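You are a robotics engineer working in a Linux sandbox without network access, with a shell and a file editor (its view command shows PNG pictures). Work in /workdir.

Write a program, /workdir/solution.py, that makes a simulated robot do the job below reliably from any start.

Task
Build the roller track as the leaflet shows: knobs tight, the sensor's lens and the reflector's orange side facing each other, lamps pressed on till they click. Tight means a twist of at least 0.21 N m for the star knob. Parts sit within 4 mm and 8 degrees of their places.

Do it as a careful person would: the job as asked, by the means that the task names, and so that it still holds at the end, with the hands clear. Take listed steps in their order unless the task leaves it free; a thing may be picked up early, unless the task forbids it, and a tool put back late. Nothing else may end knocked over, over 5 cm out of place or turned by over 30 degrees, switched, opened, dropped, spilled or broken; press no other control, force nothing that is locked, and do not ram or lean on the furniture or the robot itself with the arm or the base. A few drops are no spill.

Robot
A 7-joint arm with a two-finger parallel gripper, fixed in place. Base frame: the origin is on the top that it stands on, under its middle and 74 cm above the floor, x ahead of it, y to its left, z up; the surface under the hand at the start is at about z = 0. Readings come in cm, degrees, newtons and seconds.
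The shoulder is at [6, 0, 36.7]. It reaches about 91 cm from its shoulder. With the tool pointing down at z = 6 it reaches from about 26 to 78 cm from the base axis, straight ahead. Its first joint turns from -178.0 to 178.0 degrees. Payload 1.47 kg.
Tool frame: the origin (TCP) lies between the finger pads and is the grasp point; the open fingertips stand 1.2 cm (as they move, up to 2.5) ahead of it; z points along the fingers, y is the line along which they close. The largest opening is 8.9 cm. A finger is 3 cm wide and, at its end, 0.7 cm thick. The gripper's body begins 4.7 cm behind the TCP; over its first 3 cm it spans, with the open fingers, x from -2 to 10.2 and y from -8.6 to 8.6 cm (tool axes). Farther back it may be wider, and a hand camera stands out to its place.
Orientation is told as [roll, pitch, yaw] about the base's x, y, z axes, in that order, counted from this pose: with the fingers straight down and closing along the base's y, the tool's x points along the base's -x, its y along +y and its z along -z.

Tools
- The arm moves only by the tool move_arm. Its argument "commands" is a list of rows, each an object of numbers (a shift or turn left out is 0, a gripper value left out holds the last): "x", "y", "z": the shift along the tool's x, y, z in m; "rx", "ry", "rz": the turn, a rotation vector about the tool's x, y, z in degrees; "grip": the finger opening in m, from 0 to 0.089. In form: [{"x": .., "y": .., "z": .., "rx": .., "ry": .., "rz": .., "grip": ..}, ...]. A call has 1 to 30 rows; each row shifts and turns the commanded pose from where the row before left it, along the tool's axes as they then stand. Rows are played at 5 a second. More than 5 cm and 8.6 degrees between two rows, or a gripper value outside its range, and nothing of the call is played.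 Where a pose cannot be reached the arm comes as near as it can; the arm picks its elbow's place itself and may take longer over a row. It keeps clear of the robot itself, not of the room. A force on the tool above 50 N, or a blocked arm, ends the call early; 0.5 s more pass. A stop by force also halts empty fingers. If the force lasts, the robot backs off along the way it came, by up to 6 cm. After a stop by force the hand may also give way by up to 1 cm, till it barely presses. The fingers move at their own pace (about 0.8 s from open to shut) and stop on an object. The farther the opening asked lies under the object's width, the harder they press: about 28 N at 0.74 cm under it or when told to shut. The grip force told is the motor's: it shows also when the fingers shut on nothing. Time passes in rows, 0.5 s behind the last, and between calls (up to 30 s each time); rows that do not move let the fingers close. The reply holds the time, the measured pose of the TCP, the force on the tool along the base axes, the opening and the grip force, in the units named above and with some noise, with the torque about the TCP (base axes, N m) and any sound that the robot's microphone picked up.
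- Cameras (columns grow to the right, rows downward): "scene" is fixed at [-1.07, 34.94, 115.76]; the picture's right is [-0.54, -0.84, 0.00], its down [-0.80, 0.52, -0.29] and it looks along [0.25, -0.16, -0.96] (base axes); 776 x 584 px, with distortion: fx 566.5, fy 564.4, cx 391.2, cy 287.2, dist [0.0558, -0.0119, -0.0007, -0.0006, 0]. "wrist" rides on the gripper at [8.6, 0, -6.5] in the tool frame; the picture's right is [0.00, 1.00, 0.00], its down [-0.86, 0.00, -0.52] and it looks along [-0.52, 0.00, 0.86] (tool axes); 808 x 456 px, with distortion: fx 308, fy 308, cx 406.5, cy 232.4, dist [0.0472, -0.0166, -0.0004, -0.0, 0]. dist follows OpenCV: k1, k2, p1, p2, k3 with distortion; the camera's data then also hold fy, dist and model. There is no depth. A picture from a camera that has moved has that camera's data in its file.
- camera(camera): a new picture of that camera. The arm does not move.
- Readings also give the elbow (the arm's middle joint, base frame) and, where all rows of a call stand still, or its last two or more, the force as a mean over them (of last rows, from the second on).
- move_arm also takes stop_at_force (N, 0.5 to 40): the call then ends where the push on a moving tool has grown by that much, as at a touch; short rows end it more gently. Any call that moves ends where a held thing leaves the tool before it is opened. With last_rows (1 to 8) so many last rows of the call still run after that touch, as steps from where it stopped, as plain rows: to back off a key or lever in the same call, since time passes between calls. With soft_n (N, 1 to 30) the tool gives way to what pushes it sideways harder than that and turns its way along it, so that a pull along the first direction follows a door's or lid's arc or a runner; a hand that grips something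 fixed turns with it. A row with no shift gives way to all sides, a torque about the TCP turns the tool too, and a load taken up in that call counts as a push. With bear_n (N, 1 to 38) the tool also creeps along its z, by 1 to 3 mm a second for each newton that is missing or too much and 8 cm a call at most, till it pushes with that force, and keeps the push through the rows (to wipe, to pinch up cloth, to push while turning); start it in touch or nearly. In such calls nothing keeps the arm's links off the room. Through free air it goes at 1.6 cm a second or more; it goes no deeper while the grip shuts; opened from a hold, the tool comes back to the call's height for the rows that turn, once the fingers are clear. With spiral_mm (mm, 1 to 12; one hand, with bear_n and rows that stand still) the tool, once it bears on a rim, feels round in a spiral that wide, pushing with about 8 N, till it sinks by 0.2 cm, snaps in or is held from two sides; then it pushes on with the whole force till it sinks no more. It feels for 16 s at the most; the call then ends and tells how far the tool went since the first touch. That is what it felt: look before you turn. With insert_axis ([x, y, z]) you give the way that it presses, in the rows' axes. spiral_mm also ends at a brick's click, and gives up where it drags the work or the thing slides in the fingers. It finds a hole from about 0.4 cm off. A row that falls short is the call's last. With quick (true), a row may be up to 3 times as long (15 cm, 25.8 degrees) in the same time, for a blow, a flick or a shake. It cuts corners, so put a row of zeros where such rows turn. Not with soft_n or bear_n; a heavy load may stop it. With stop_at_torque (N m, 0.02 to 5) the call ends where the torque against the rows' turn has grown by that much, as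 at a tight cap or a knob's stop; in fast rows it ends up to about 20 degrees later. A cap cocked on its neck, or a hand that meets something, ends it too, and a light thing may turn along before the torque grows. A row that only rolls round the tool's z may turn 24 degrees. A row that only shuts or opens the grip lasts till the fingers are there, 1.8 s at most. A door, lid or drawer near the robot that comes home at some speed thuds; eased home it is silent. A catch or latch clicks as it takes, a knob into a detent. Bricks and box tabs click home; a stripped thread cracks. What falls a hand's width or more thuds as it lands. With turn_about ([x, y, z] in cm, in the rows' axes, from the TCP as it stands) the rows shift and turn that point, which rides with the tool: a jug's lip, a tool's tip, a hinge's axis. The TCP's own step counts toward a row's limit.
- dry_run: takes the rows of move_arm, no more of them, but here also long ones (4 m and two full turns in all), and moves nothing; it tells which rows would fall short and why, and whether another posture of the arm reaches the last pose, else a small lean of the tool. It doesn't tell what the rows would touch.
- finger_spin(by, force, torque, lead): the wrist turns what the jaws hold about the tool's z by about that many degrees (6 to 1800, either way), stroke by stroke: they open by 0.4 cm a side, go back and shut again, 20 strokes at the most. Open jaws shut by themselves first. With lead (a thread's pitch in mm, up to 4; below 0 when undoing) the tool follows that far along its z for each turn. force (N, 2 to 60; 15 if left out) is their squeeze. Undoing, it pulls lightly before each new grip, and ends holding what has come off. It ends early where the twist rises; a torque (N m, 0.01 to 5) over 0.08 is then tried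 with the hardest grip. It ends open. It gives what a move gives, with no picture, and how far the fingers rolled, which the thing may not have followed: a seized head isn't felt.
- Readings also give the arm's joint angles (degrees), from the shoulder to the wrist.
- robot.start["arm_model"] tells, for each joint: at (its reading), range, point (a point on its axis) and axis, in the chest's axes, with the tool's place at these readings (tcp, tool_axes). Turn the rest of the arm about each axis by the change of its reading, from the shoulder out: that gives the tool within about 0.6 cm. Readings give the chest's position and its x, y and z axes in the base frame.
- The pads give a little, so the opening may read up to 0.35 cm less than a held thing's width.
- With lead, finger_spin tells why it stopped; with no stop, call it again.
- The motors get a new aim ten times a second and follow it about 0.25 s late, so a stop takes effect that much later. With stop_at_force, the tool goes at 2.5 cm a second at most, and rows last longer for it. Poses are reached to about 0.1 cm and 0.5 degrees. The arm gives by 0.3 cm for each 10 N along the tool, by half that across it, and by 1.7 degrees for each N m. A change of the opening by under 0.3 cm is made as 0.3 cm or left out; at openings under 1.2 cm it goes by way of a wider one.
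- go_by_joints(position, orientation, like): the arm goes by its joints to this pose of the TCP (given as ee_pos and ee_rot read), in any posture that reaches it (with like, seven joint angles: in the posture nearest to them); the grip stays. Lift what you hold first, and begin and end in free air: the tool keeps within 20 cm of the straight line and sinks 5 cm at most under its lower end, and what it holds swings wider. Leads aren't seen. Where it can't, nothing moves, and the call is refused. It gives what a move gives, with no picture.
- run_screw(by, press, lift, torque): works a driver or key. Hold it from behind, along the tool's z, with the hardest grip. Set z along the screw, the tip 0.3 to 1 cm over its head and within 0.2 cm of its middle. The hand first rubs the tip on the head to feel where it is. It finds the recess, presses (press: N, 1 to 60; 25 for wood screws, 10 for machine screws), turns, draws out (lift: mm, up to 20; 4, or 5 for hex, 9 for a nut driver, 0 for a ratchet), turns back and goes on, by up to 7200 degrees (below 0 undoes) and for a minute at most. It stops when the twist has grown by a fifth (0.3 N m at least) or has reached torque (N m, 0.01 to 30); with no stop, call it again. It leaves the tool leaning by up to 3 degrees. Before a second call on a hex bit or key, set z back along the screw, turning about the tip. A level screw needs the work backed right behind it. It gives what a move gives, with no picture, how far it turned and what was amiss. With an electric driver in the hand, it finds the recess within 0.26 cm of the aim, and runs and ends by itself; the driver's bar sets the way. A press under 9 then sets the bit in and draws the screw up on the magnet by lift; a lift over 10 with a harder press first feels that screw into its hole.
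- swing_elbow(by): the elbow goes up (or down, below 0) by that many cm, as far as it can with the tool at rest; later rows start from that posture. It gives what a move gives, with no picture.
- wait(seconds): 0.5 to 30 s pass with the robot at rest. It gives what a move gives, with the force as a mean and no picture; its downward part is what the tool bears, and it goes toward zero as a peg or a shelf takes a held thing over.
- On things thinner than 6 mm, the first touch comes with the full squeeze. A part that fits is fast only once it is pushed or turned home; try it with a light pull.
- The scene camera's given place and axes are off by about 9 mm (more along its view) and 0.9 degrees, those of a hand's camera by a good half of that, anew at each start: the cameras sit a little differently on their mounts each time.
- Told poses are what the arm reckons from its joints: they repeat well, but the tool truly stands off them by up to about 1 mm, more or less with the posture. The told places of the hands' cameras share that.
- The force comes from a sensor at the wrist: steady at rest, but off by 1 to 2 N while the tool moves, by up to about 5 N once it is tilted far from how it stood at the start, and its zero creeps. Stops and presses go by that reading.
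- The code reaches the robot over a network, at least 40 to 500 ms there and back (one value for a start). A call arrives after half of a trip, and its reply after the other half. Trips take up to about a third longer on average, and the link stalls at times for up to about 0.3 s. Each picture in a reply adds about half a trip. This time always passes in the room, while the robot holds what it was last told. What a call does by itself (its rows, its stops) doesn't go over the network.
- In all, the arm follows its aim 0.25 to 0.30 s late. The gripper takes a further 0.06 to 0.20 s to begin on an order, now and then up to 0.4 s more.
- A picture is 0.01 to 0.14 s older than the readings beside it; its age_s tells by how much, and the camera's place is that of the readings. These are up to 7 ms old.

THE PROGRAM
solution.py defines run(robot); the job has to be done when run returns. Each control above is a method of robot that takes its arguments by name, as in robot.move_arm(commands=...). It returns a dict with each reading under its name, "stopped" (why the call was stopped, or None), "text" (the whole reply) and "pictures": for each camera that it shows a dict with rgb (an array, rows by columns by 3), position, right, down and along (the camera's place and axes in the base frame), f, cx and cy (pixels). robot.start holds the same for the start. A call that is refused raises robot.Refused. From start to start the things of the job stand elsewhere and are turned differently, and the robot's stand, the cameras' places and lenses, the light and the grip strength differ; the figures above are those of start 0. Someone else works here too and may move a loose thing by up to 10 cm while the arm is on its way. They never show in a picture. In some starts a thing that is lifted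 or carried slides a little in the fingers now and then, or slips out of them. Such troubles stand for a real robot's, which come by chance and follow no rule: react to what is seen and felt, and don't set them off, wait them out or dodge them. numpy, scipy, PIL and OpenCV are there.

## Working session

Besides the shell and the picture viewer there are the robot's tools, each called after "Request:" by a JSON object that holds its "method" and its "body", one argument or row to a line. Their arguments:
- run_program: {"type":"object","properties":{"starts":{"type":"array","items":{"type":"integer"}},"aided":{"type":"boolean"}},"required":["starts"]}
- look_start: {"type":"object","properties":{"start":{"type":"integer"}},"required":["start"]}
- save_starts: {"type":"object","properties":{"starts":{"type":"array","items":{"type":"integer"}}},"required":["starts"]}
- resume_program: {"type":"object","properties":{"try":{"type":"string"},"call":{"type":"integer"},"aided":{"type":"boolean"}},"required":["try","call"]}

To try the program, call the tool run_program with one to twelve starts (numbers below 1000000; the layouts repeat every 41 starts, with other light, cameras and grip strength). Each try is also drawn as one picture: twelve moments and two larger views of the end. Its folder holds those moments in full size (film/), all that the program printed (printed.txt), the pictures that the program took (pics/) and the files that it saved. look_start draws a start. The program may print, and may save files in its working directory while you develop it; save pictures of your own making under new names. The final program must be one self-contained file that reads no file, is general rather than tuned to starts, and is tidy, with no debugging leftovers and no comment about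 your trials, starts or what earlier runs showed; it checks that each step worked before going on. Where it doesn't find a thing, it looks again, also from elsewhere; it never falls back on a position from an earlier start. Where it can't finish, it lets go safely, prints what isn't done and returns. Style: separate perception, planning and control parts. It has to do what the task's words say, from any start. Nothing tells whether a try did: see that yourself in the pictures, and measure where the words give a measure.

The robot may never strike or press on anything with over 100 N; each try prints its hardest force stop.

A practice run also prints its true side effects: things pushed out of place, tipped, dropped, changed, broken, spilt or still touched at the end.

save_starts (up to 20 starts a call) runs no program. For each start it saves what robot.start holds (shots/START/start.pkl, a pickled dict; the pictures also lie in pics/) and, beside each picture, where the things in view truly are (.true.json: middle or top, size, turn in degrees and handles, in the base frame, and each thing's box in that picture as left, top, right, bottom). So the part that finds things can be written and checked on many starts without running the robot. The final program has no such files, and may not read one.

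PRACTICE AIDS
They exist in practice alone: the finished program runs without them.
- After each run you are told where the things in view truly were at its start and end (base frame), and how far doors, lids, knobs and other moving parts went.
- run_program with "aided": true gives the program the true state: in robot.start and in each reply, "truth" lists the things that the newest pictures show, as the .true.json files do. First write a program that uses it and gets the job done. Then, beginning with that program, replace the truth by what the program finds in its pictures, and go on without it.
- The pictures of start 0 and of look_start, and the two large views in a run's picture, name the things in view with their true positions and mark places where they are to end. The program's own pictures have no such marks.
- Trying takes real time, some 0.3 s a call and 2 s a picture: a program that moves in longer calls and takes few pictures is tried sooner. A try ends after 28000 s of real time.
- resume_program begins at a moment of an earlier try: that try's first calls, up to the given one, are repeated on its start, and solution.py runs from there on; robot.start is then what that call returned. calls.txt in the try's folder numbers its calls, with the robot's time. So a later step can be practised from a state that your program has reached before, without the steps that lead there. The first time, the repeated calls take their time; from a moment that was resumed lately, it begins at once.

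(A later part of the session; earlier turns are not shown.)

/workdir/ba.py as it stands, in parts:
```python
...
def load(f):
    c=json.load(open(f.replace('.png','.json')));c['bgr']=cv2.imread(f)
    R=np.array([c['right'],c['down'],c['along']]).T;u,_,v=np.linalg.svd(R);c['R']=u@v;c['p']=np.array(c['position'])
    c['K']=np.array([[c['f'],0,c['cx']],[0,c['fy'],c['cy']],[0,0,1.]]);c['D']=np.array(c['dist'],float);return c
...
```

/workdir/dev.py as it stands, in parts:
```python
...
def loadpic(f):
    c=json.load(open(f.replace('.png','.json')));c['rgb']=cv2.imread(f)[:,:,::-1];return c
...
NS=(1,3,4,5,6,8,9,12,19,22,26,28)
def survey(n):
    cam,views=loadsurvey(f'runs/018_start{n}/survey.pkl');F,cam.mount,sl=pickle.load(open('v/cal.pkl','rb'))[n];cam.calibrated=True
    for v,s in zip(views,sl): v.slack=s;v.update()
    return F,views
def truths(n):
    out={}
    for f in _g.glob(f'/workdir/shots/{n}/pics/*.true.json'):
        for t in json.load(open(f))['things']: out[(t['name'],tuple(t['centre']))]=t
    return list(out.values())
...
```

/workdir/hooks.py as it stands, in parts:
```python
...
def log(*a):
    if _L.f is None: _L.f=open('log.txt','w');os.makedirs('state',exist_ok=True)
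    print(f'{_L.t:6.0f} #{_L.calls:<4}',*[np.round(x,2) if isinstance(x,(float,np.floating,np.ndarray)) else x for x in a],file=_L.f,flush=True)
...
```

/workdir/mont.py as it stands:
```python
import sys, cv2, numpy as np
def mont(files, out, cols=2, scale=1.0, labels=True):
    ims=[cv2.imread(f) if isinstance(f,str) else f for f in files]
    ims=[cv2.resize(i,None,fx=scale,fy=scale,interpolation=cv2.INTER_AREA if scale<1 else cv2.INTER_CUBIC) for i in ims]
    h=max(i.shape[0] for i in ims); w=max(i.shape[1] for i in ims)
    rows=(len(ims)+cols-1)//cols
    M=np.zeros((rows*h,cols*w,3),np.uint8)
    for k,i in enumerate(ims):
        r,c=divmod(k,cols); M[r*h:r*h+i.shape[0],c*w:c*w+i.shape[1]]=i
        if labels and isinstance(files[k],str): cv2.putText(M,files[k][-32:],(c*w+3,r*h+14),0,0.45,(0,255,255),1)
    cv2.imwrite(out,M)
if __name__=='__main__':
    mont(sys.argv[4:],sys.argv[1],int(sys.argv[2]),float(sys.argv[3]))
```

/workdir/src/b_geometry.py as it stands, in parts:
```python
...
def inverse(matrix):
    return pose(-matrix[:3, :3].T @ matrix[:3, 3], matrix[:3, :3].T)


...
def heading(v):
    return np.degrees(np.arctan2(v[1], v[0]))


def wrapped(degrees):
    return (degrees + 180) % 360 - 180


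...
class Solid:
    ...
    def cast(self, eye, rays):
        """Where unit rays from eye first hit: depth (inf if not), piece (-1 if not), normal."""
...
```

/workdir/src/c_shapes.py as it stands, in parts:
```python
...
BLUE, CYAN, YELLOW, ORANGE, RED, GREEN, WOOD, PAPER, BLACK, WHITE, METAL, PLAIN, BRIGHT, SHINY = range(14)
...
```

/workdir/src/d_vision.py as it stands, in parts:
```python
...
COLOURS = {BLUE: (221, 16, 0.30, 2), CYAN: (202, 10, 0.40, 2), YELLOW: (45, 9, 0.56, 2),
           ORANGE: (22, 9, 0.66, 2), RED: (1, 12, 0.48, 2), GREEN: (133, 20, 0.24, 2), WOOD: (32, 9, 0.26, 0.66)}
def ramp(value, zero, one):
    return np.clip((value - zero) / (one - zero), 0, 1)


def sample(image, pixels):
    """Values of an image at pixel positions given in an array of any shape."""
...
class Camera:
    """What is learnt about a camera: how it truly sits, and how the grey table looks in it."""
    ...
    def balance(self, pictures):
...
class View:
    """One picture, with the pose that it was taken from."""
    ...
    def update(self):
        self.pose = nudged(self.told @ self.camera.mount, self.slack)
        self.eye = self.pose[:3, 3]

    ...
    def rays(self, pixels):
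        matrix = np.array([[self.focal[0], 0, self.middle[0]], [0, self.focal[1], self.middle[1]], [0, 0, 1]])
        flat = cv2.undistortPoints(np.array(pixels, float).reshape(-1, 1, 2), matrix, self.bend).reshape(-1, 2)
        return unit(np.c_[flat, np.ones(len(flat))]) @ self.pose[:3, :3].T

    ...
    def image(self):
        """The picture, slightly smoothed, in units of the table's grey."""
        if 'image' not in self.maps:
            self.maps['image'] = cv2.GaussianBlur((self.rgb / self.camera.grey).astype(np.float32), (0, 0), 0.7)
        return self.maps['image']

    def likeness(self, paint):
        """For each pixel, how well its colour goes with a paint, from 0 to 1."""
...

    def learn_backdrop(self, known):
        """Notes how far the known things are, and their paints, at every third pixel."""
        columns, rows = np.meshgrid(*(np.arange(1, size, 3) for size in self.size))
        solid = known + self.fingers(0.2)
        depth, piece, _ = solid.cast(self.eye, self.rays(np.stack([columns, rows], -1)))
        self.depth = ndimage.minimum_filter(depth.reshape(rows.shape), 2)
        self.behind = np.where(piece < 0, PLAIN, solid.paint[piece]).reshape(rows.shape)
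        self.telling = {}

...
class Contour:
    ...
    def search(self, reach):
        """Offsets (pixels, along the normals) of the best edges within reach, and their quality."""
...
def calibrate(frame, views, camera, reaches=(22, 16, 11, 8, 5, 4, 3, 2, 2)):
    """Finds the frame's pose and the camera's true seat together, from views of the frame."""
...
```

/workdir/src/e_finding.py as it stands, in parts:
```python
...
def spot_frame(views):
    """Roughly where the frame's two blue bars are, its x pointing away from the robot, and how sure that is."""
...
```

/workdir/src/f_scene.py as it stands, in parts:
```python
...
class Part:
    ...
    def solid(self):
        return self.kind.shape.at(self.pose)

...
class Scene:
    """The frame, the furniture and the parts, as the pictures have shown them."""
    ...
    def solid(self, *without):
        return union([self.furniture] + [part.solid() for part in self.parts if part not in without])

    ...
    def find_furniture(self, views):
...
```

Request:
{"method": "run_program", "body": {
  "starts": [2,7,10,11,13,14,15,16,17,18,20,21],
  "aided": true
}}

```text
start 2: the simulator could not run this start; take another

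start 7: the simulator could not run this start; take another

start 10: the simulator could not run this start; take another

start 11: the program ran to its end; ended at 153 s after 88 calls; force stops 0; side effects: none; picture: runs/028_start11/film.png
truly, at the start (base frame, cm): steel roller middle [11.3, 45.3, 1.2], turned 5.0 degrees; steel roller middle [23.2, 43.5, 2.4], turned 0.0 degrees; steel roller middle [31.6, 43.5, 2.4], turned 0.0 degrees; steel roller middle [35.8, 43.5, 2.4], turned 0.0 degrees; steel roller middle [44.2, 43.5, 2.4], turned 0.0 degrees; steel roller middle [48.4, 43.5, 2.4], turned 0.0 degrees; brake roller middle [27.4, 43.5, 2.4], turned 0.0 degrees; brake roller middle [56.6, 41.9, 1.2], turned 20.0 degrees; end stop middle [51.8, 43.5, 4.3], turned 0.0 degrees; guide rail middle [30.1, -15.9, 1.2], turned 5.0 degrees; guide rail middle [39.4, -23.8, 1.2], turned -1.0 degrees; parcel sensor middle [26.3, -33.6, 5.2], turned 164.0 degrees; reflector middle [19.6, -36.4, 5.2], turned 53.0 degrees; star knob middle [56.4, -30.8, 1.5], turned -41.0 degrees; star knob middle [21.6, -43.6, 1.5], turned -153.0 degrees; star knob middle [32.1, -0.2, 1.5], turned 24.0 degrees
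truly, at the end (base frame, cm): steel roller middle [11.3, 45.3, 1.2], turned 5.0 degrees; steel roller middle [23.2, 43.5, 2.4], turned 0.0 degrees; steel roller middle [31.6, 43.5, 2.4], turned 0.0 degrees; steel roller middle [35.8, 43.5, 2.4], turned 0.0 degrees; steel roller middle [44.2, 43.5, 2.4], turned 0.0 degrees; steel roller middle [48.4, 43.5, 2.4], turned 0.0 degrees; brake roller middle [27.4, 43.5, 2.4], turned 0.0 degrees; brake roller middle [56.6, 41.9, 1.2], turned 20.0 degrees; end stop middle [51.8, 43.5, 4.3], turned 0.0 degrees; guide rail middle [30.1, -15.9, 1.2], turned 5.0 degrees; guide rail middle [39.4, -23.8, 1.2], turned -1.0 degrees; parcel sensor middle [26.3, -33.6, 5.2], turned 164.0 degrees; reflector middle [19.6, -36.4, 5.2], turned 53.0 degrees; star knob middle [56.4, -30.8, 1.5], turned -41.0 degrees; star knob middle [21.6, -43.6, 1.5], turned -153.0 degrees; star knob middle [32.1, -0.2, 1.5], turned 24.0 degrees

start 13: the simulator could not run this start; take another

start 14: the program did not end by itself; ended at 43 s after 39 calls; force stops 0; side effects: none; picture: runs/028_start14/film.png
truly, at the start (base frame, cm): steel roller middle [19.5, 46.8, 2.4], turned -2.0 degrees; steel roller middle [31.4, 30.6, 1.2], turned -90.0 degrees; steel roller middle [32.1, 46.3, 2.4], turned -2.0 degrees; steel roller middle [36.3, 46.2, 2.4], turned -2.0 degrees; steel roller middle [44.7, 45.9, 2.4], turned -2.0 degrees; steel roller middle [60.6, 47.1, 1.2], turned 15.0 degrees; brake roller middle [10.8, 42.1, 1.2], turned 3.0 degrees; brake roller middle [40.5, 46.0, 2.4], turned -2.0 degrees; end stop middle [52.3, 45.6, 4.3], turned -2.0 degrees; guide rail middle [31.1, -16.3, 1.2], turned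 4.0 degrees; guide rail middle [35.5, -22.9, 1.2], turned 0.0 degrees; parcel sensor middle [9.9, -48.2, 1.0], turned 55.0 degrees; reflector middle [48.4, -41.3, 4.0], turned -149.0 degrees; star knob middle [52.1, -34.3, 1.3], turned 2.0 degrees; star knob middle [21.1, -41.8, 1.5], turned 52.0 degrees; star knob middle [28.2, -28.3, 2.7], turned 133.0 degrees
truly, at the end (base frame, cm): steel roller middle [19.5, 46.8, 2.4], turned -2.0 degrees; steel roller middle [31.4, 30.6, 1.2], turned -90.0 degrees; steel roller middle [32.1, 46.3, 2.4], turned -2.0 degrees; steel roller middle [36.3, 46.2, 2.4], turned -2.0 degrees; steel roller middle [44.7, 45.9, 2.4], turned -2.0 degrees; steel roller middle [60.6, 47.1, 1.2], turned 15.0 degrees; brake roller middle [10.8, 42.1, 1.2], turned 3.0 degrees; brake roller middle [40.5, 46.0, 2.4], turned -2.0 degrees; end stop middle [52.3, 45.6, 4.3], turned -2.0 degrees; guide rail middle [31.1, -16.3, 1.2], turned 4.0 degrees; guide rail middle [35.5, -22.9, 1.2], turned 0.0 degrees; parcel sensor middle [9.9, -48.2, 1.0], turned 55.0 degrees; reflector middle [48.4, -41.3, 4.0], turned -149.0 degrees; star knob middle [52.1, -34.3, 1.3], turned 2.0 degrees; star knob middle [21.1, -41.8, 1.5], turned 52.0 degrees; star knob middle [28.2, -28.3, 2.7], turned 133.0 degrees

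start 15: the simulator could not run this start; take another

start 16: the program did not end by itself; ended at 43 s after 39 calls; force stops 0; side effects: none; picture: runs/028_start16/film.png
truly, at the start (base frame, cm): steel roller middle [22.0, 44.8, 2.4], turned 0.0 degrees; steel roller middle [34.6, 44.8, 2.4], turned 0.0 degrees; steel roller middle [38.8, 44.9, 2.4], turned 0.0 degrees; steel roller middle [47.2, 44.9, 2.4], turned 0.0 degrees; steel roller middle [39.0, 31.4, 1.2], turned 96.0 degrees; brake roller middle [30.4, 44.8, 2.4], turned 0.0 degrees; brake roller middle [43.0, 44.9, 2.4], turned 0.0 degrees; end stop middle [54.8, 44.9, 4.3], turned 0.0 degrees; guide rail middle [35.1, -16.0, 1.2], turned -2.0 degrees; guide rail middle [30.4, -23.4, 1.2], turned 2.0 degrees; parcel sensor middle [36.9, -10.6, 4.0], turned 30.0 degrees; reflector middle [43.5, -32.6, 5.2], turned -48.0 degrees; star knob middle [16.2, -36.7, 1.5], turned 75.0 degrees; star knob middle [26.8, -44.8, 1.5], turned 13.0 degrees; star knob middle [34.4, 0.5, 1.5], turned 104.0 degrees; star knob middle [52.0, -31.7, 1.5], turned 105.0 degrees
truly, at the end (base frame, cm): steel roller middle [22.0, 44.8, 2.4], turned 0.0 degrees; steel roller middle [11.0, 35.1, 1.2], turned 5.0 degrees; steel roller middle [34.6, 44.8, 2.4], turned 0.0 degrees; steel roller middle [38.8, 44.9, 2.4], turned 0.0 degrees; steel roller middle [47.2, 44.9, 2.4], turned 0.0 degrees; steel roller middle [39.0, 31.4, 1.2], turned 96.0 degrees; brake roller middle [30.4, 44.8, 2.4], turned 0.0 degrees; brake roller middle [43.0, 44.9, 2.4], turned 0.0 degrees; end stop middle [54.8, 44.9, 4.3], turned 0.0 degrees; guide rail middle [35.1, -16.0, 1.2], turned -2.0 degrees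; guide rail middle [30.4, -23.4, 1.2], turned 2.0 degrees; parcel sensor middle [36.9, -10.6, 4.0], turned 30.0 degrees; reflector middle [43.5, -32.6, 5.2], turned -48.0 degrees; star knob middle [16.2, -36.7, 1.5], turned 75.0 degrees; star knob middle [26.8, -44.8, 1.5], turned 13.0 degrees; star knob middle [34.4, 0.5, 1.5], turned 104.0 degrees

start 17: the simulator could not run this start; take another

start 18: the simulator could not run this start; take another

start 20: the program did not end by itself; ended at 54 s after 38 calls; force stops 0; side effects: none; picture: runs/028_start20/film.png
truly, at the start (base frame, cm): steel roller middle [19.9, 36.3, 2.4], turned 3.0 degrees; steel roller middle [13.1, 39.2, 1.2], turned -176.0 degrees; steel roller middle [32.5, 36.9, 2.4], turned 3.0 degrees; steel roller middle [36.7, 37.1, 2.4], turned 3.0 degrees; steel roller middle [61.5, 37.5, 1.2], turned -12.0 degrees; steel roller middle [49.3, 37.6, 2.4], turned 3.0 degrees; brake roller middle [28.3, 36.7, 2.4], turned 3.0 degrees; brake roller middle [40.9, 37.3, 2.4], turned 3.0 degrees; end stop middle [52.7, 37.8, 4.3], turned 3.0 degrees; guide rail middle [32.8, -21.1, 1.2], turned 5.0 degrees; guide rail middle [35.5, -27.9, 1.2], turned 0.0 degrees; reflector middle [57.2, -31.1, 4.0], turned 8.0 degrees; star knob middle [34.1, -17.2, 1.5], turned -94.0 degrees; star knob middle [32.3, -33.6, 2.7], turned 125.0 degrees; star knob middle [15.3, -47.7, 1.5], turned -115.0 degrees; signal lamp middle [45.5, -50.1, 2.1], turned 66.0 degrees
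truly, at the end (base frame, cm): steel roller middle [19.9, 36.3, 2.4], turned 3.0 degrees; steel roller middle [13.1, 39.2, 1.2], turned -176.0 degrees; steel roller middle [32.5, 36.9, 2.4], turned 3.0 degrees; steel roller middle [36.7, 37.1, 2.4], turned 3.0 degrees; steel roller middle [61.5, 37.5, 1.2], turned -12.0 degrees; steel roller middle [49.3, 37.6, 2.4], turned 3.0 degrees; brake roller middle [28.3, 36.7, 2.4], turned 3.0 degrees; brake roller middle [40.9, 37.3, 2.4], turned 3.0 degrees; end stop middle [52.7, 37.8, 4.3], turned 3.0 degrees; guide rail middle [32.8, -21.1, 1.2], turned 5.0 degrees; guide rail middle [35.5, -27.9, 1.2], turned 0.0 degrees; parcel sensor middle [37.6, -45.4, 4.0], turned 151.0 degrees; reflector middle [57.2, -31.1, 4.0], turned 8.0 degrees; star knob middle [30.5, -46.8, 1.5], turned 56.0 degrees; star knob middle [32.3, -33.6, 2.7], turned 125.0 degrees; star knob middle [15.3, -47.7, 1.5], turned -115.0 degrees

start 21: the program ran to its end; ended at 207 s after 128 calls; force stops 0; side effects: none; picture: runs/028_start21/film.png
truly, at the start (base frame, cm): steel roller middle [19.0, 48.5, 2.4], turned 0.0 degrees; steel roller middle [23.2, 48.5, 2.4], turned 0.0 degrees; steel roller middle [31.6, 48.5, 2.4], turned 0.0 degrees; steel roller middle [30.5, 35.8, 1.2], turned -95.0 degrees; steel roller middle [44.2, 48.5, 2.4], turned 0.0 degrees; steel roller middle [48.4, 48.5, 2.4], turned 0.0 degrees; brake roller middle [15.1, 52.9, 1.2], turned 5.0 degrees; brake roller middle [57.2, 52.4, 1.2], turned -26.0 degrees; end stop middle [51.8, 48.5, 4.3], turned 0.0 degrees; guide rail middle [36.5, -12.8, 1.2], turned 0.0 degrees; guide rail middle [35.5, -17.9, 1.2], turned 0.0 degrees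; parcel sensor middle [33.0, -28.6, 5.2], turned -176.0 degrees; reflector middle [26.5, -29.6, 5.2], turned 0.0 degrees; star knob middle [51.1, -38.2, 1.5], turned 173.0 degrees; star knob middle [52.3, -26.7, 1.5], turned 177.0 degrees; star knob middle [19.8, -36.6, 1.5], turned -11.0 degrees
truly, at the end (base frame, cm): steel roller middle [19.0, 48.5, 2.4], turned 0.0 degrees; steel roller middle [23.2, 48.5, 2.4], turned 0.0 degrees; steel roller middle [31.6, 48.5, 2.4], turned 0.0 degrees; steel roller middle [30.5, 35.8, 1.2], turned -95.0 degrees; steel roller middle [44.2, 48.5, 2.4], turned 0.0 degrees; steel roller middle [48.4, 48.5, 2.4], turned 0.0 degrees; brake roller middle [15.1, 52.9, 1.2], turned 5.0 degrees; brake roller middle [57.2, 52.4, 1.2], turned -26.0 degrees; end stop middle [51.8, 48.5, 4.3], turned 0.0 degrees; guide rail middle [36.5, -12.8, 1.2], turned 0.0 degrees; guide rail middle [35.5, -17.9, 1.2], turned 0.0 degrees; parcel sensor middle [33.0, -28.6, 5.2], turned -176.0 degrees; reflector middle [26.5, -29.6, 5.2], turned 0.0 degrees; star knob middle [51.1, -38.2, 1.5], turned 173.0 degrees; star knob middle [52.3, -26.7, 1.5], turned 177.0 degrees; star knob middle [14.5, -35.9, 1.5], turned 101.0 degrees
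```

Request:
{"method": "run_program", "body": {
  "starts": [23,24,25,27,29],
  "aided": true
}}

```text
start 23: the program ran to its end; ended at 137 s after 78 calls; force stops 0; side effects: none; picture: runs/029_start23/film.png
truly, at the start (base frame, cm): steel roller middle [-4.3, 40.1, 1.3], turned -35.0 degrees; steel roller middle [14.5, 41.6, 2.4], turned -2.0 degrees; steel roller middle [22.9, 41.3, 2.4], turned -2.0 degrees; steel roller middle [27.1, 41.2, 2.4], turned -2.0 degrees; steel roller middle [35.5, 41.0, 2.4], turned -2.0 degrees; steel roller middle [61.7, 34.3, 1.2], turned 56.0 degrees; brake roller middle [18.7, 41.4, 2.4], turned -2.0 degrees; brake roller middle [31.3, 41.1, 2.4], turned -2.0 degrees; end stop middle [43.1, 40.8, 4.3], turned -2.0 degrees; guide rail middle [30.3, -19.8, 1.2], turned 4.0 degrees; guide rail middle [31.1, -50.4, 1.2], turned 1.0 degrees; parcel sensor middle [15.4, -39.4, 4.0], turned -32.0 degrees; reflector middle [26.6, -28.3, 1.6], turned -90.0 degrees; star knob middle [33.5, -26.4, 1.5], turned 23.0 degrees; star knob middle [27.1, -3.8, 1.5], turned -68.0 degrees; star knob middle [15.5, -34.0, 1.5], turned 91.0 degrees
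truly, at the end (base frame, cm): steel roller middle [-4.3, 40.1, 1.3], turned -35.0 degrees; steel roller middle [14.5, 41.6, 2.4], turned -2.0 degrees; steel roller middle [22.9, 41.3, 2.4], turned -2.0 degrees; steel roller middle [27.1, 41.2, 2.4], turned -2.0 degrees; steel roller middle [35.5, 41.0, 2.4], turned -2.0 degrees; steel roller middle [61.7, 34.3, 1.2], turned 56.0 degrees; brake roller middle [18.7, 41.4, 2.4], turned -2.0 degrees; brake roller middle [31.3, 41.1, 2.4], turned -2.0 degrees; end stop middle [43.1, 40.8, 4.3], turned -2.0 degrees; guide rail middle [30.3, -19.8, 1.2], turned 4.0 degrees; guide rail middle [31.1, -50.4, 1.2], turned 1.0 degrees; parcel sensor middle [15.4, -39.4, 4.0], turned -32.0 degrees; reflector middle [26.6, -28.3, 1.6], turned -90.0 degrees; star knob middle [33.5, -26.4, 1.5], turned 23.0 degrees; star knob middle [15.5, -34.0, 1.5], turned 91.0 degrees; star knob middle [21.8, -30.4, 1.5], turned 3.0 degrees

start 24: the program ran to its end; ended at 213 s after 108 calls; force stops 0; side effects: none; picture: runs/029_start24/film.png
truly, at the start (base frame, cm): steel roller middle [2.6, 38.0, 1.7], turned -86.0 degrees; steel roller middle [14.2, 40.9, 2.4], turned 6.0 degrees; steel roller middle [22.6, 41.7, 2.4], turned 6.0 degrees; steel roller middle [26.7, 42.1, 2.4], turned 6.0 degrees; steel roller middle [35.1, 42.9, 2.4], turned 6.0 degrees; steel roller middle [39.3, 43.3, 2.4], turned 6.0 degrees; brake roller middle [18.4, 41.3, 2.4], turned 6.0 degrees; brake roller middle [50.9, 43.3, 1.2], turned 62.0 degrees; end stop middle [42.7, 43.6, 4.3], turned 6.0 degrees; guide rail middle [35.5, -16.7, 1.2], turned 0.0 degrees; guide rail middle [35.1, -22.1, 1.2], turned 0.0 degrees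; parcel sensor middle [42.0, -28.1, 5.2], turned 158.0 degrees; star knob middle [13.4, -34.9, 1.5], turned -79.0 degrees; star knob middle [55.0, -34.8, 1.5], turned 27.0 degrees; star knob middle [46.0, -11.8, 1.5], turned 179.0 degrees; star knob middle [52.1, -29.6, 1.5], turned -161.0 degrees
truly, at the end (base frame, cm): steel roller middle [2.6, 38.0, 1.7], turned -86.0 degrees; steel roller middle [14.2, 40.9, 2.4], turned 6.0 degrees; steel roller middle [22.6, 41.7, 2.4], turned 6.0 degrees; steel roller middle [26.7, 42.1, 2.4], turned 6.0 degrees; steel roller middle [35.1, 42.9, 2.4], turned 6.0 degrees; steel roller middle [39.3, 43.3, 2.4], turned 6.0 degrees; brake roller middle [18.4, 41.3, 2.4], turned 6.0 degrees; brake roller middle [50.9, 43.3, 1.2], turned 62.0 degrees; end stop middle [42.7, 43.6, 4.3], turned 6.0 degrees; guide rail middle [35.5, -16.7, 1.2], turned 0.0 degrees; guide rail middle [35.1, -22.1, 1.2], turned 0.0 degrees; parcel sensor middle [42.0, -28.1, 5.2], turned 158.0 degrees; reflector middle [29.8, -30.2, 5.2], turned 5.0 degrees; star knob middle [13.4, -34.9, 1.5], turned -79.0 degrees; star knob middle [55.0, -34.8, 1.5], turned 27.0 degrees; star knob middle [46.0, -11.8, 1.5], turned 179.0 degrees

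start 25: the program ran to its end; ended at 116 s after 68 calls; force stops 0; side effects: none; picture: runs/029_start25/film.png
truly, at the start (base frame, cm): steel roller middle [13.2, 45.3, 1.2], turned -13.0 degrees; steel roller middle [23.2, 48.5, 2.4], turned 0.0 degrees; steel roller middle [31.6, 48.5, 2.4], turned 0.0 degrees; steel roller middle [35.8, 48.5, 2.4], turned 0.0 degrees; steel roller middle [44.2, 48.5, 2.4], turned 0.0 degrees; steel roller middle [58.8, 46.5, 1.2], turned -14.0 degrees; brake roller middle [27.4, 48.5, 2.4], turned 0.0 degrees; brake roller middle [40.0, 48.5, 2.4], turned 0.0 degrees; end stop middle [51.8, 48.5, 4.3], turned 0.0 degrees; guide rail middle [43.7, -40.5, 1.2], turned 177.0 degrees; guide rail middle [46.2, -17.3, 1.2], turned -2.0 degrees; parcel sensor middle [18.6, -22.2, 4.0], turned 96.0 degrees; reflector middle [32.2, -5.1, 4.0], turned -117.0 degrees; star knob middle [36.3, 1.9, 1.5], turned -164.0 degrees; star knob middle [29.6, -36.6, 1.5], turned -91.0 degrees; signal lamp middle [52.9, -28.4, 2.1], turned 139.0 degrees
truly, at the end (base frame, cm): steel roller middle [13.2, 45.3, 1.2], turned -13.0 degrees; steel roller middle [23.2, 48.5, 2.4], turned 0.0 degrees; steel roller middle [31.6, 48.5, 2.4], turned 0.0 degrees; steel roller middle [35.8, 48.5, 2.4], turned 0.0 degrees; steel roller middle [44.2, 48.5, 2.4], turned 0.0 degrees; steel roller middle [58.8, 46.5, 1.2], turned -14.0 degrees; brake roller middle [27.4, 48.5, 2.4], turned 0.0 degrees; brake roller middle [40.0, 48.5, 2.4], turned 0.0 degrees; end stop middle [51.8, 48.5, 4.3], turned 0.0 degrees; guide rail middle [43.7, -40.5, 1.2], turned 177.0 degrees; guide rail middle [46.2, -17.3, 1.2], turned -2.0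 degrees; parcel sensor middle [18.6, -22.2, 4.0], turned 96.0 degrees; reflector middle [32.2, -5.1, 4.0], turned -117.0 degrees; star knob middle [15.6, -26.2, 1.5], turned 94.0 degrees; star knob middle [21.7, -37.8, 1.5], turned -50.0 degrees; star knob middle [36.3, 1.9, 1.5], turned -164.0 degrees

start 27: the program ran to its end; ended at 148 s after 92 calls; force stops 0; side effects: none; picture: runs/029_start27/film.png
truly, at the start (base frame, cm): steel roller middle [18.3, 46.1, 2.4], turned 5.0 degrees; steel roller middle [50.6, 17.5, 1.2], turned -180.0 degrees; steel roller middle [11.1, 43.5, 1.2], turned -8.0 degrees; steel roller middle [35.1, 47.6, 2.4], turned 5.0 degrees; steel roller middle [61.2, 41.7, 1.2], turned -14.0 degrees; steel roller middle [47.6, 48.6, 2.4], turned 5.0 degrees; brake roller middle [26.7, 46.9, 2.4], turned 5.0 degrees; brake roller middle [39.3, 47.9, 2.4], turned 5.0 degrees; end stop middle [51.0, 48.9, 4.3], turned 5.0 degrees; guide rail middle [35.1, -17.5, 1.2], turned 1.0 degrees; guide rail middle [35.9, -23.9, 1.2], turned 1.0 degrees; parcel sensor middle [42.0, -44.2, 4.0], turned -135.0 degrees; reflector middle [19.7, -38.7, 5.2], turned 99.0 degrees; star knob middle [40.8, -38.1, 2.7], turned -97.0 degrees; star knob middle [51.4, -39.3, 1.5], turned 60.0 degrees; star knob middle [15.4, -33.3, 1.5], turned 74.0 degrees
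truly, at the end (base frame, cm): steel roller middle [18.3, 46.1, 2.4], turned 5.0 degrees; steel roller middle [50.6, 17.5, 1.2], turned -180.0 degrees; steel roller middle [11.1, 43.5, 1.2], turned -8.0 degrees; steel roller middle [35.1, 47.6, 2.4], turned 5.0 degrees; steel roller middle [61.2, 41.7, 1.2], turned -14.0 degrees; steel roller middle [47.6, 48.6, 2.4], turned 5.0 degrees; brake roller middle [26.7, 46.9, 2.4], turned 5.0 degrees; brake roller middle [39.3, 47.9, 2.4], turned 5.0 degrees; end stop middle [51.0, 48.9, 4.3], turned 5.0 degrees; guide rail middle [35.1, -17.5, 1.2], turned 1.0 degrees; guide rail middle [35.9, -23.9, 1.2], turned 1.0 degrees; parcel sensor middle [42.0, -44.2, 4.0], turned -135.0 degrees; reflector middle [19.7, -38.7, 5.2], turned 99.0 degrees; star knob middle [40.8, -38.1, 2.7], turned -97.0 degrees; star knob middle [51.4, -39.3, 1.5], turned 60.0 degrees; star knob middle [15.4, -33.3, 1.5], turned 74.0 degrees

start 29: the program ran to its end; ended at 89 s after 55 calls; force stops 0; side effects: none; picture: runs/029_start29/film.png
truly, at the start (base frame, cm): steel roller middle [18.9, 53.0, 2.4], turned 2.0 degrees; steel roller middle [23.1, 53.1, 2.4], turned 2.0 degrees; steel roller middle [12.1, 48.9, 1.2], turned -5.0 degrees; steel roller middle [35.7, 53.5, 2.4], turned 2.0 degrees; steel roller middle [59.2, 55.8, 1.2], turned 1.0 degrees; steel roller middle [48.3, 53.9, 2.4], turned 2.0 degrees; brake roller middle [27.3, 53.2, 2.4], turned 2.0 degrees; brake roller middle [39.9, 53.6, 2.4], turned 2.0 degrees; end stop middle [51.7, 54.0, 4.3], turned 2.0 degrees; guide rail middle [35.5, -6.7, 1.2], turned 0.0 degrees; guide rail middle [38.2, -13.1, 1.2], turned -2.0 degrees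; parcel sensor middle [35.4, -31.8, 4.0], turned -66.0 degrees; reflector middle [31.3, -33.8, 4.0], turned 72.0 degrees; star knob middle [32.2, 7.4, 1.5], turned 166.0 degrees; star knob middle [37.5, -1.6, 1.5], turned 13.0 degrees; star knob middle [44.6, -24.8, 2.7], turned 35.0 degrees
truly, at the end (base frame, cm): steel roller middle [18.9, 53.0, 2.4], turned 2.0 degrees; steel roller middle [23.1, 53.1, 2.4], turned 2.0 degrees; steel roller middle [12.1, 48.9, 1.2], turned -5.0 degrees; steel roller middle [35.7, 53.5, 2.4], turned 2.0 degrees; steel roller middle [59.2, 55.8, 1.2], turned 1.0 degrees; steel roller middle [48.3, 53.9, 2.4], turned 2.0 degrees; brake roller middle [27.3, 53.2, 2.4], turned 2.0 degrees; brake roller middle [39.9, 53.6, 2.4], turned 2.0 degrees; end stop middle [51.7, 54.0, 4.3], turned 2.0 degrees; guide rail middle [35.5, -6.7, 1.2], turned 0.0 degrees; guide rail middle [38.2, -13.1, 1.2], turned -2.0 degrees; parcel sensor middle [35.4, -31.8, 4.0], turned -66.0 degrees; reflector middle [31.3, -33.8, 4.0], turned 72.0 degrees; star knob middle [32.2, 7.4, 1.5], turned 166.0 degrees; star knob middle [37.5, -1.6, 1.5], turned 13.0 degrees; star knob middle [44.6, -24.8, 2.7], turned 35.0 degrees
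```

```bash
cd /workdir; ls runs | grep -E "028|029"; for s in 14 16 20; do echo == $s; tail -n 3 runs/028_start$s/log.txt | cut -c1-200; tail -n 5 runs/028_start$s/printed.txt; done; free -m; df -h /workdir | tail -1; du -sh runs; cat /sys/fs/cgroup/memory.max /sys/fs/cgroup/memory.events /sys/fs/cgroup/memory.peak 2>/dev/null; cat py
```

```text
028_start10
028_start11
028_start13
028_start14
028_start15
028_start16
028_start17
028_start18
028_start2
028_start20
028_start21
028_start7
029_start23
029_start24
029_start25
029_start27
029_start29
== 14
     0 #0    start
== 16
     0 #0    start
== 20
     0 #0    start
               total        used        free      shared  buff/cache   available
Mem:            3984         316        3552          13         335        3667
Swap:              0           0           0
/dev/vda        252G  3.0G   79G   4% /
1.5G	runs
#!/bin/bash
cd /workdir; PYTHONPATH=$PYTHONPATH:/workdir OMP_NUM_THREADS=1 OPENBLAS_NUM_THREADS=1 exec python3 "$@"
```

```bash
cd /workdir; dmesg 2>/dev/null | tail -n 8 | cut -c1-200; ls runs/028_start2 runs/028_start7; cat v/det.py; for r in 028_start11 028_start21 029_start23 029_start24 029_start25 029_start27 029_start29; do echo == $r; grep -vE "start$" runs/$r/log.txt | sed -E 's/\(.(guide rail|steel roller|brake roller|star knob|end stop|green lamp|red lamp|sensor|reflector)., \[[^]]*\], [-0-9.]+, 0\.[6-9][0-9]*\),? ?//g' | cut -c1-330; done
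```

```text
runs/028_start2:
log.txt
pics
printed.txt
solution.py
state

runs/028_start7:
log.txt
pics
printed.txt
solution.py
state
from dev import *
def detect(n):
    F,views=survey(n);t=time.time();sc=Scene(F);sc.find_furniture(views);sc.search(views,[]);tr=truths(n)
    for kind in KINDS:
        res=[]
        for p in sc.loose(kind):
            d=min((p.middle()-x['centre'] for x in tr if kind.name.split()[-1] in x['name']),key=np.linalg.norm,default=np.ones(3)*9)
            res.append(f'{p.score:.2f}'+(f'({np.linalg.norm(d):.1f})' if np.linalg.norm(d)<2 else '(?)'))
        print('|',kind.name[:6],'**' if sc.missing(kind) else '',' '.join(res).replace('0.','.'),end=' ')
    print(n,f'{time.time()-t:.0f}s',flush=True);return sc
if __name__=='__main__':
    for n in map(int,sys.argv[1:]): savescene(detect(n),n)
== 028_start11
    56 #39     search 16 views cpu 34.18 [('brake roller', [24.1, 32.9, 1.2], -0.0, 0.35), ('sensor', [-6.2, -42.6, 5.1], 1.0, 0.55), ('reflector', [-13.0, -45.5, 5.2], 1.0, 0.62, 'front?'), ]  []
    56 #39    look_again ['brake roller'] [24.13 32.9   1.25]
    83 #55     search 21 views cpu 1.1 []  []
    83 #55    look_again ['sensor'] [ -6.23 -42.6    5.15]
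   120 #74     search 21 views cpu 7.85 [('sensor', [-6.3, -42.6, 5.1], 1.0, 0.59)]  []
   120 #74    look_again ['reflector'] [-12.95 -45.5    5.16]
   152 #88     search 21 views cpu 1.23 []  []
== 028_start21
    48 #39     search 16 views cpu 70.16 [('end stop', [19.4, 34.5, 4.3], 1.0, 0.59), ('sensor', [0.5, -42.5, 5.1], 1.0, 0.53), ] MISSING ['brake roller']
    48 #39    look_again ['end stop'] [19.36 34.47  4.29]
    68 #53     search 21 views cpu 2.44 [] MISSING ['brake roller']
    68 #53    look_again ['sensor'] [  0.47 -42.53   5.15]
    96 #68     search 21 views cpu 6.22 [('sensor', [0.4, -42.5, 5.2], 1.0, 0.58)] MISSING ['brake roller']
    96 #68   SURVEY
   140 #97     search 12 views cpu 11.39 [('end stop', [19.3, 34.5, 4.5], 1.0, 0.5), ('sensor', [0.5, -42.5, 5.1], 1.0, 0.5), ] MISSING ['brake roller']
   140 #97    look_again ['end stop'] [19.29 34.46  4.46]
   181 #113    search 17 views cpu 2.02 [] MISSING ['brake roller']
   181 #113   look_again ['sensor'] [  0.51 -42.48   5.14]
   206 #128    search 17 views cpu 4.93 [('sensor', [0.4, -42.5, 5.2], 1.0, 0.59)] MISSING ['brake roller']
   206 #128    search 12 views cpu 2.91 [] MISSING ['brake roller']
== 029_start23
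    49 #39     search 16 views cpu 29.48 [('end stop', [10.6, 36.9, 4.3], 1.0, 0.49), ('steel roller', [-6.2, -5.8, 3.8], 0.02, 0.45), ('sensor', [-17.1, -43.5, 4.0], 1.0, 0.49, 'front?'), ]  []
    49 #39    look_again ['end stop'] [10.56 36.88  4.31]
    96 #52     search 21 views cpu 1.04 []  []
    96 #52    look_again ['steel roller'] [-6.23 -5.76  3.79]
   109 #62     search 20 views cpu 5.47 [('steel roller', [1.0, -2.1, 1.8], 0.0, 0.41)]  []
   109 #62    look_again ['sensor'] [-17.14 -43.46   4.02]
   137 #78     search 21 views cpu 1.94 []  []
== 029_start24
    47 #41     search 16 views cpu 37.95 [('end stop', [10.2, 34.7, 4.3], 1.0, 0.49), ('reflector', [21.2, 26.6, 1.6], -0.0, 0.18), ]  []
    47 #41    look_again ['end stop'] [10.19 34.66  4.31]
    94 #54     search 21 views cpu 1.28 []  []
    94 #54    look_again ['reflector'] [21.18 26.62  1.58]
   113 #69     search 21 views cpu 25.02 [] MISSING ['reflector']
   113 #69     search 21 views cpu 112.24 [] MISSING ['reflector']
   113 #69   SURVEY
   167 #95     search 12 views cpu 32.07 [('sensor', [9.5, -37.0, 5.2], 1.0, 0.45), ] MISSING ['reflector']
   167 #95    look_again ['sensor'] [  9.5  -37.04   5.2 ]
   213 #108    search 17 views cpu 20.52 [('sensor', [9.5, -37.0, 5.1], 1.0, 0.57), ]  []
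   213 #108    search 12 views cpu 0.42 []  []
== 029_start25
    48 #40     search 16 views cpu 43.51 [('end stop', [19.3, 34.5, 4.3], 1.0, 0.51), ('reflector', [-0.3, -19.1, 4.0], 1.0, 0.5), ]  []
    48 #40    look_again ['end stop'] [19.3  34.48  4.31]
    95 #53     search 21 views cpu 1.09 []  []
    95 #53    look_again ['reflector'] [ -0.32 -19.09   4.  ]
   116 #68     search 21 views cpu 21.42 [('reflector', [-0.4, -19.1, 4.0], 1.0, 0.56)]  []
== 029_start27
    48 #39     search 16 views cpu 43.09 [('end stop', [18.4, 39.9, 4.6], 1.0, 0.31), ('steel roller', [2.6, 38.6, 2.4], -0.0, 0.58), ('steel roller', [-21.7, 34.9, 0.9], 0.0, 0.47), ('reflector', [-12.8, -47.7, 5.2], 1.0, 0.52, 'front?'), ]  []
    48 #39    look_again ['end stop'] [18.35 39.88  4.65]
    95 #52     search 21 views cpu 1.16 []  []
    95 #52    look_again ['steel roller'] [ 2.63 38.59  2.4 ]
   111 #64     search 21 views cpu 1.03 []  []
   111 #64    look_again ['steel roller'] [-21.68  34.92   0.88]
   126 #76     search 21 views cpu 1.97 []  []
   126 #76    look_again ['reflector'] [-12.81 -47.73   5.2 ]
   148 #92     search 21 views cpu 23.01 [('reflector', [-12.8, -47.7, 5.2], 1.0, 0.56)]  []
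== 029_start29
    50 #41     search 16 views cpu 16.59 [('reflector', [-1.2, -52.8, 4.0], 1.0, 0.59, 'front?'), ]  []
    50 #41    look_again ['reflector'] [ -1.2  -52.81   3.99]
    88 #55     search 21 views cpu 1.05 []  []
```

```bash
cd /workdir; for r in runs/028_* runs/029_*; do echo -n "$r $(ls $r/pics | grep -c wrist.png) $(ls $r/state | wc -l); "; done; echo; ls runs/028_start14/pics | head -8; ls runs/028_start14/state | head -20 | tr '\n' ' '
```

```text
runs/028_start10 18 16; runs/028_start11 33 32; runs/028_start13 18 16; runs/028_start14 18 16; runs/028_start15 18 16; runs/028_start16 18 16; runs/028_start17 18 16; runs/028_start18 18 16; runs/028_start2 18 16; runs/028_start20 18 16; runs/028_start21 50 49; runs/028_start7 18 16; runs/029_start23 32 31; runs/029_start24 45 44; runs/029_start25 28 27; runs/029_start27 38 37; runs/029_start29 23 22; 
000_scene.json
000_scene.png
000_wrist.json
000_wrist.png
001_wrist.json
001_wrist.png
006_wrist.json
006_wrist.png
0005_look.pkl 0007_look.pkl 0009_look.pkl 0011_look.pkl 0013_look.pkl 0015_look.pkl 0017_look.pkl 0019_look.pkl 0021_look.pkl 0023_look.pkl 0025_look.pkl 0027_look.pkl 0033_look.pkl 0035_look.pkl 0037_look.pkl 0039_look.pkl 
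```

```bash
cd /workdir; mkdir -p data; cat > v/mkdata.py <<'EOF'
from dev import *
for n in map(int,sys.argv[1:]):
    if n in NS:
        F,views=survey(n);cam=views[0].camera;seat=inverse(views[0].tool)@views[0].told;sc=0
    else:
        run=[os.path.basename(r) for r in sorted(_g.glob(f'runs/02[789]_start{n}'))][-1] if False else [os.path.basename(r) for r in sorted(__import__('glob').glob(f'runs/02[789]_start{n}'))][-1]
        import glob
        fs=sorted(glob.glob(f'runs/{run}/state/*_look.pkl'))[:16];ps=sorted(glob.glob(f'runs/{run}/pics/*_wrist.png'),key=lambda n:int(os.path.basename(n).split('_')[0]))[2:18]
        cam=Camera();views=[]
        for f,p in zip(fs,ps):
            d=pickle.load(open(f,'rb'));v=View(loadpic(p),cam,d['view']['tool'],d['view']['opening']);v.told=d['view']['told'];v.update();views.append(v);seat=d['seat']
        cam.balance([v.rgb for v in views[:12]]);F,_=spot_frame(views[:12]);F,sc=calibrate(F,views,cam)
    pickle.dump(dict(frame=F,mount=cam.mount,grey=cam.grey,seat=seat,views=[dict(rgb=cv2.imencode('.png',v.rgb)[1].tobytes(),told=v.told,tool=v.tool,opening=v.opening,slack=v.slack,focal=v.focal,middle=v.middle,bend=v.bend) for v in views]),open(f'data/s{n}.pkl','wb'))
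    print(n,F[:2,3],round(heading(F[:3,0]),2),round(sc,2),end=' | ',flush=True)
EOF
(./py v/mkdata.py $(seq 0 2 29) > v/o1 2>&1 &) ; ./py v/mkdata.py $(seq 1 2 29) > v/o2 2>&1; sleep 8; cat v/o1; echo; cat v/o2
python3 - <<'EOF'
s=open('/workdir/dev.py').read()
a=s.index('def survey(n):');b=s.index('def truths(n)')
s=s[:a]+'''def survey(n):
    d=pickle.load(open(f'/workdir/data/s{n}.pkl','rb'));cam=Camera();cam.mount,cam.grey,cam.calibrated=d['mount'],d['grey'],True;views=[]
    for w in d['views']:
        v=View(dict(rgb=cv2.imdecode(np.frombuffer(w['rgb'],np.uint8),1),right=X,down=Y,along=Z,position=X,f=w['focal'][0],fy=w['focal'][1],cx=w['middle'][0],cy=w['middle'][1],dist=w['bend']),cam,w['tool'],w['opening'])
        v.told,v.slack=w['told'],w['slack'];v.update();views.append(v)
    return d['frame'],views
'''+s[b:]
open('/workdir/dev.py','w').write(s)
EOF
```

```text
0 [32.6  13.98] -0.04 0.81 | 2 [32.49  9.07] 0.05 0.81 | 4 [ 29.39 -16.67] -45.02 0 | 6 [32.44 14.09] 0.18 0 | 8 [32.53 18.99] 0.01 0 | 10 [32.51  8.99] 0.01 0.8 | 12 [32.53 14.04] 0.01 0 | 14 [32.53  9.04] 0.07 0.81 | 16 [32.43  9.03] 0.02 0.81 | 18 [32.55  8.99] 0.03 0.83 | 20 [32.47  4.  ] 0.02 0.83 | 22 [32.48  4.04] -0.01 0 | 24 [32.4  9. ] 0.04 0.82 | 26 [32.53 14.03] 0.01 0 | 28 [32.59  9.03] 0.03 0 | 
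1 [32.6   9.03] -0.03 0 | 3 [32.57  4.07] 0.08 0 | 5 [32.42 14.06] 0.15 0 | 7 [32.5   8.99] 0.01 0.82 | 9 [32.56  9.05] 0.02 0 | 11 [32.55  9.03] 0.02 0.81 | 13 [32.49  9.04] 0.07 0.81 | 15 [32.56 19.1 ] 0.03 0.77 | 17 [32.51  9.02] 0.1 0.81 | 19 [32.44  9.02] 0.09 0 | 21 [32.51 14.  ] 0.02 0.83 | 23 [32.45  4.06] 0.01 0.81 | 25 [32.44 13.98] 0.05 0.84 | 27 [32.53  9.07] 0.14 0.81 | 29 [32.5  18.97] -0.04 0.84 | 
```

```bash
cd /workdir; cat > sub.py <<'EOF'
def sub(f,a,b,n=1):
    f='/workdir/'+f;s=open(f).read();assert s.count(a)>=1 and (n==0 or s.count(a)==n),(s.count(a),a);open(f,'w').write(s.replace(a,b))
def block(f,a,b,new):
    """replace from start marker a up to (not including) marker b"""
    f='/workdir/'+f;s=open(f).read();i=s.index(a);j=s.index(b,i+1) if b else len(s);open(f,'w').write(s[:i]+new+s[j:])
EOF
/usr/bin/time -v ./py v/det.py 14 2>&1 | grep -E "Maximum res|\|" ; grep -n "likeness" src/*.py | cut -c1-170
```

```text
src/d_vision.py:98:    def likeness(self, paint):
src/d_vision.py:152:        return seen & self.telling[paint][cells], sample(self.likeness(paint), pixels)
src/d_vision.py:212:                like = sample(self.view.likeness(paint), line[rows])
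src/e_finding.py:56:        seen, blue = seen + view.shows(pixels), blue + view.shows(pixels) * sample(view.likeness(BLUE), pixels)
src/e_finding.py:90:            score = score + sign * ((sample(view.likeness(PAPER), pixels) - 0.5) * view.shows(pixels)).sum(1)
```

```bash
cd /workdir; cat > v/mem.py <<'EOF'
from dev import *
import resource
def m(t): print(t,resource.getrusage(0).ru_maxrss//1024,'MB',round(time.process_time()),'s',flush=True)
m('import');F,views=survey(14);m('load');sc=Scene(F);sc.find_furniture(views);m('furn');sc.search(views,[]);m('search')
EOF
./py v/mem.py; python3 - <<'EOF'
from sub import *
block('src/d_vision.py','    def likeness(self, paint):','    def learn_backdrop','''    def likeness(self, paint, pixels):
        """How well the colours at pixels go with a paint, from 0 to 1."""
        if paint not in self.maps:
            self.maps[paint] = np.round(255 * self.paint_map(paint)).astype(np.uint8)
        return sample(self.maps[paint], pixels) / np.float32(255)

    def paint_map(self, paint):
        hue, saturation, value = cv2.split(cv2.cvtColor(self.image(), cv2.COLOR_RGB2HSV))
        saturation = saturation * value / (value + 0.04)
        if paint in COLOURS:
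            middle, spread, low, high = COLOURS[paint]
            return (ramp(np.abs(wrapped(hue - middle)), spread + 3, spread - 3) * ramp(value, 0.08, 0.18)
                    * ramp(saturation, low - 0.07, low + 0.07) * ramp(saturation, high + 0.07, high - 0.07))
        if paint == BLACK:
            return ramp(value, 0.62, 0.38) * ramp(saturation * value, 0.17, 0.09)
        if paint == WHITE:
            return ramp(saturation, 0.36, 0.2) * ramp(value, 0.3, 0.5)
        if paint == PAPER:
            red, _, blue = cv2.split(cv2.blur(self.image(), (3, 3)))
            warmth = (red - blue) / (value + 0.05)
            return ramp(warmth, 0.005, 0.04) * ramp(warmth, 0.22, 0.15)
        if paint == BRIGHT:
            usual = cv2.medianBlur(np.clip(value * 100, 1, 255).astype(np.uint8), int(4000 / self.eye[2]) | 1) / 100
            return ramp(value / np.maximum(usual, 0.95 * np.median(value)), 1.08, 1.25) * ramp(saturation, 0.3, 0.18)
        size = 0.3 * self.focal[0] / self.eye[2]
        change = np.hypot(*np.gradient(cv2.GaussianBlur(np.log(value + 0.1), (0, 0), size / 2))) * size
        return ramp(cv2.GaussianBlur(change, (0, 0), size), 0.04, 0.14) * ramp(saturation * value, 0.25, 0.12)

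''')
sub('src/d_vision.py','sample(self.likeness(paint), pixels)','self.likeness(paint, pixels)')
sub('src/d_vision.py','sample(self.view.likeness(paint), line[rows])','self.view.likeness(paint, line[rows])')
sub('src/e_finding.py','sample(view.likeness(BLUE), pixels)','view.likeness(BLUE, pixels)')
sub('src/e_finding.py','sample(view.likeness(PAPER), pixels)','view.likeness(PAPER, pixels)')
sub('src/d_vision.py','''        depth, piece, _ = solid.cast(self.eye, self.rays(np.stack([columns, rows], -1)))
''','''        strips = np.array_split(self.rays(np.stack([columns, rows], -1)), 8)
        depth, piece, _ = map(np.concatenate, zip(*(solid.cast(self.eye, strip) for strip in strips)))
''')
EOF
./py v/mem.py
```

```text
import 86 MB 0 s
load 113 MB 1 s
furn 342 MB 3 s
search 703 MB 36 s
import 86 MB 0 s
load 113 MB 0 s
furn 232 MB 2 s
search 444 MB 37 s
```

```bash
cd /workdir; cat > v/prof.py <<'EOF'
from dev import *
import cProfile,pstats
F,views=survey(14);sc=Scene(F);sc.find_furniture(views)
cProfile.run('sc.search(views,[])','/tmp/p');pstats.Stats('/tmp/p').sort_stats('cumtime').print_stats(22)
EOF
./py v/prof.py | tail -n 26 | cut -c1-130
```

```text
   ncalls  tottime  percall  cumtime  percall filename:lineno(function)
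        1    0.000    0.000   38.503   38.503 {built-in method builtins.exec}
        1    0.000    0.000   38.503   38.503 <string>:1(<module>)
        1    0.000    0.000   38.503   38.503 /workdir/src/f_scene.py:92(search)
        9    0.000    0.000   37.875    4.208 /workdir/src/e_finding.py:252(find_parts)
       94    0.001    0.000   37.874    0.403 /workdir/src/e_finding.py:256(attempts)
       52    0.026    0.001   30.563    0.588 /workdir/src/e_finding.py:218(recognise)
      250    1.328    0.005   19.218    0.077 /workdir/src/e_finding.py:104(agreement)
     2855    0.515    0.000   17.082    0.006 /workdir/src/d_vision.py:143(testimony)
     3614    3.496    0.001   15.269    0.004 /workdir/src/d_vision.py:136(reaches)
      165    0.003    0.000   10.585    0.064 /workdir/src/e_finding.py:179(judged)
      165    0.053    0.000   10.293    0.062 /workdir/src/d_vision.py:243(fit)
   359412    8.647    0.000    8.647    0.000 {method 'reduce' of 'numpy.ufunc' objects}
     3701    0.509    0.000    8.380    0.002 /workdir/src/d_vision.py:155(__init__)
    32356    6.482    0.000    6.772    0.000 /workdir/src/d_vision.py:64(project)
        9    0.012    0.001    6.127    0.681 /workdir/src/e_finding.py:123(clues)
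    14984    2.159    0.000    4.561    0.000 /workdir/src/b_geometry.py:142(cast)
    15742    0.010    0.000    2.743    0.000 {method 'all' of 'numpy.ndarray' objects}
     8707    0.812    0.000    2.713    0.000 /workdir/src/d_vision.py:80(shows)
     5100    0.969    0.000    2.236    0.000 /workdir/src/d_vision.py:192(search)
       32    0.024    0.001    2.231    0.070 /workdir/src/e_finding.py:23(evidence)
```

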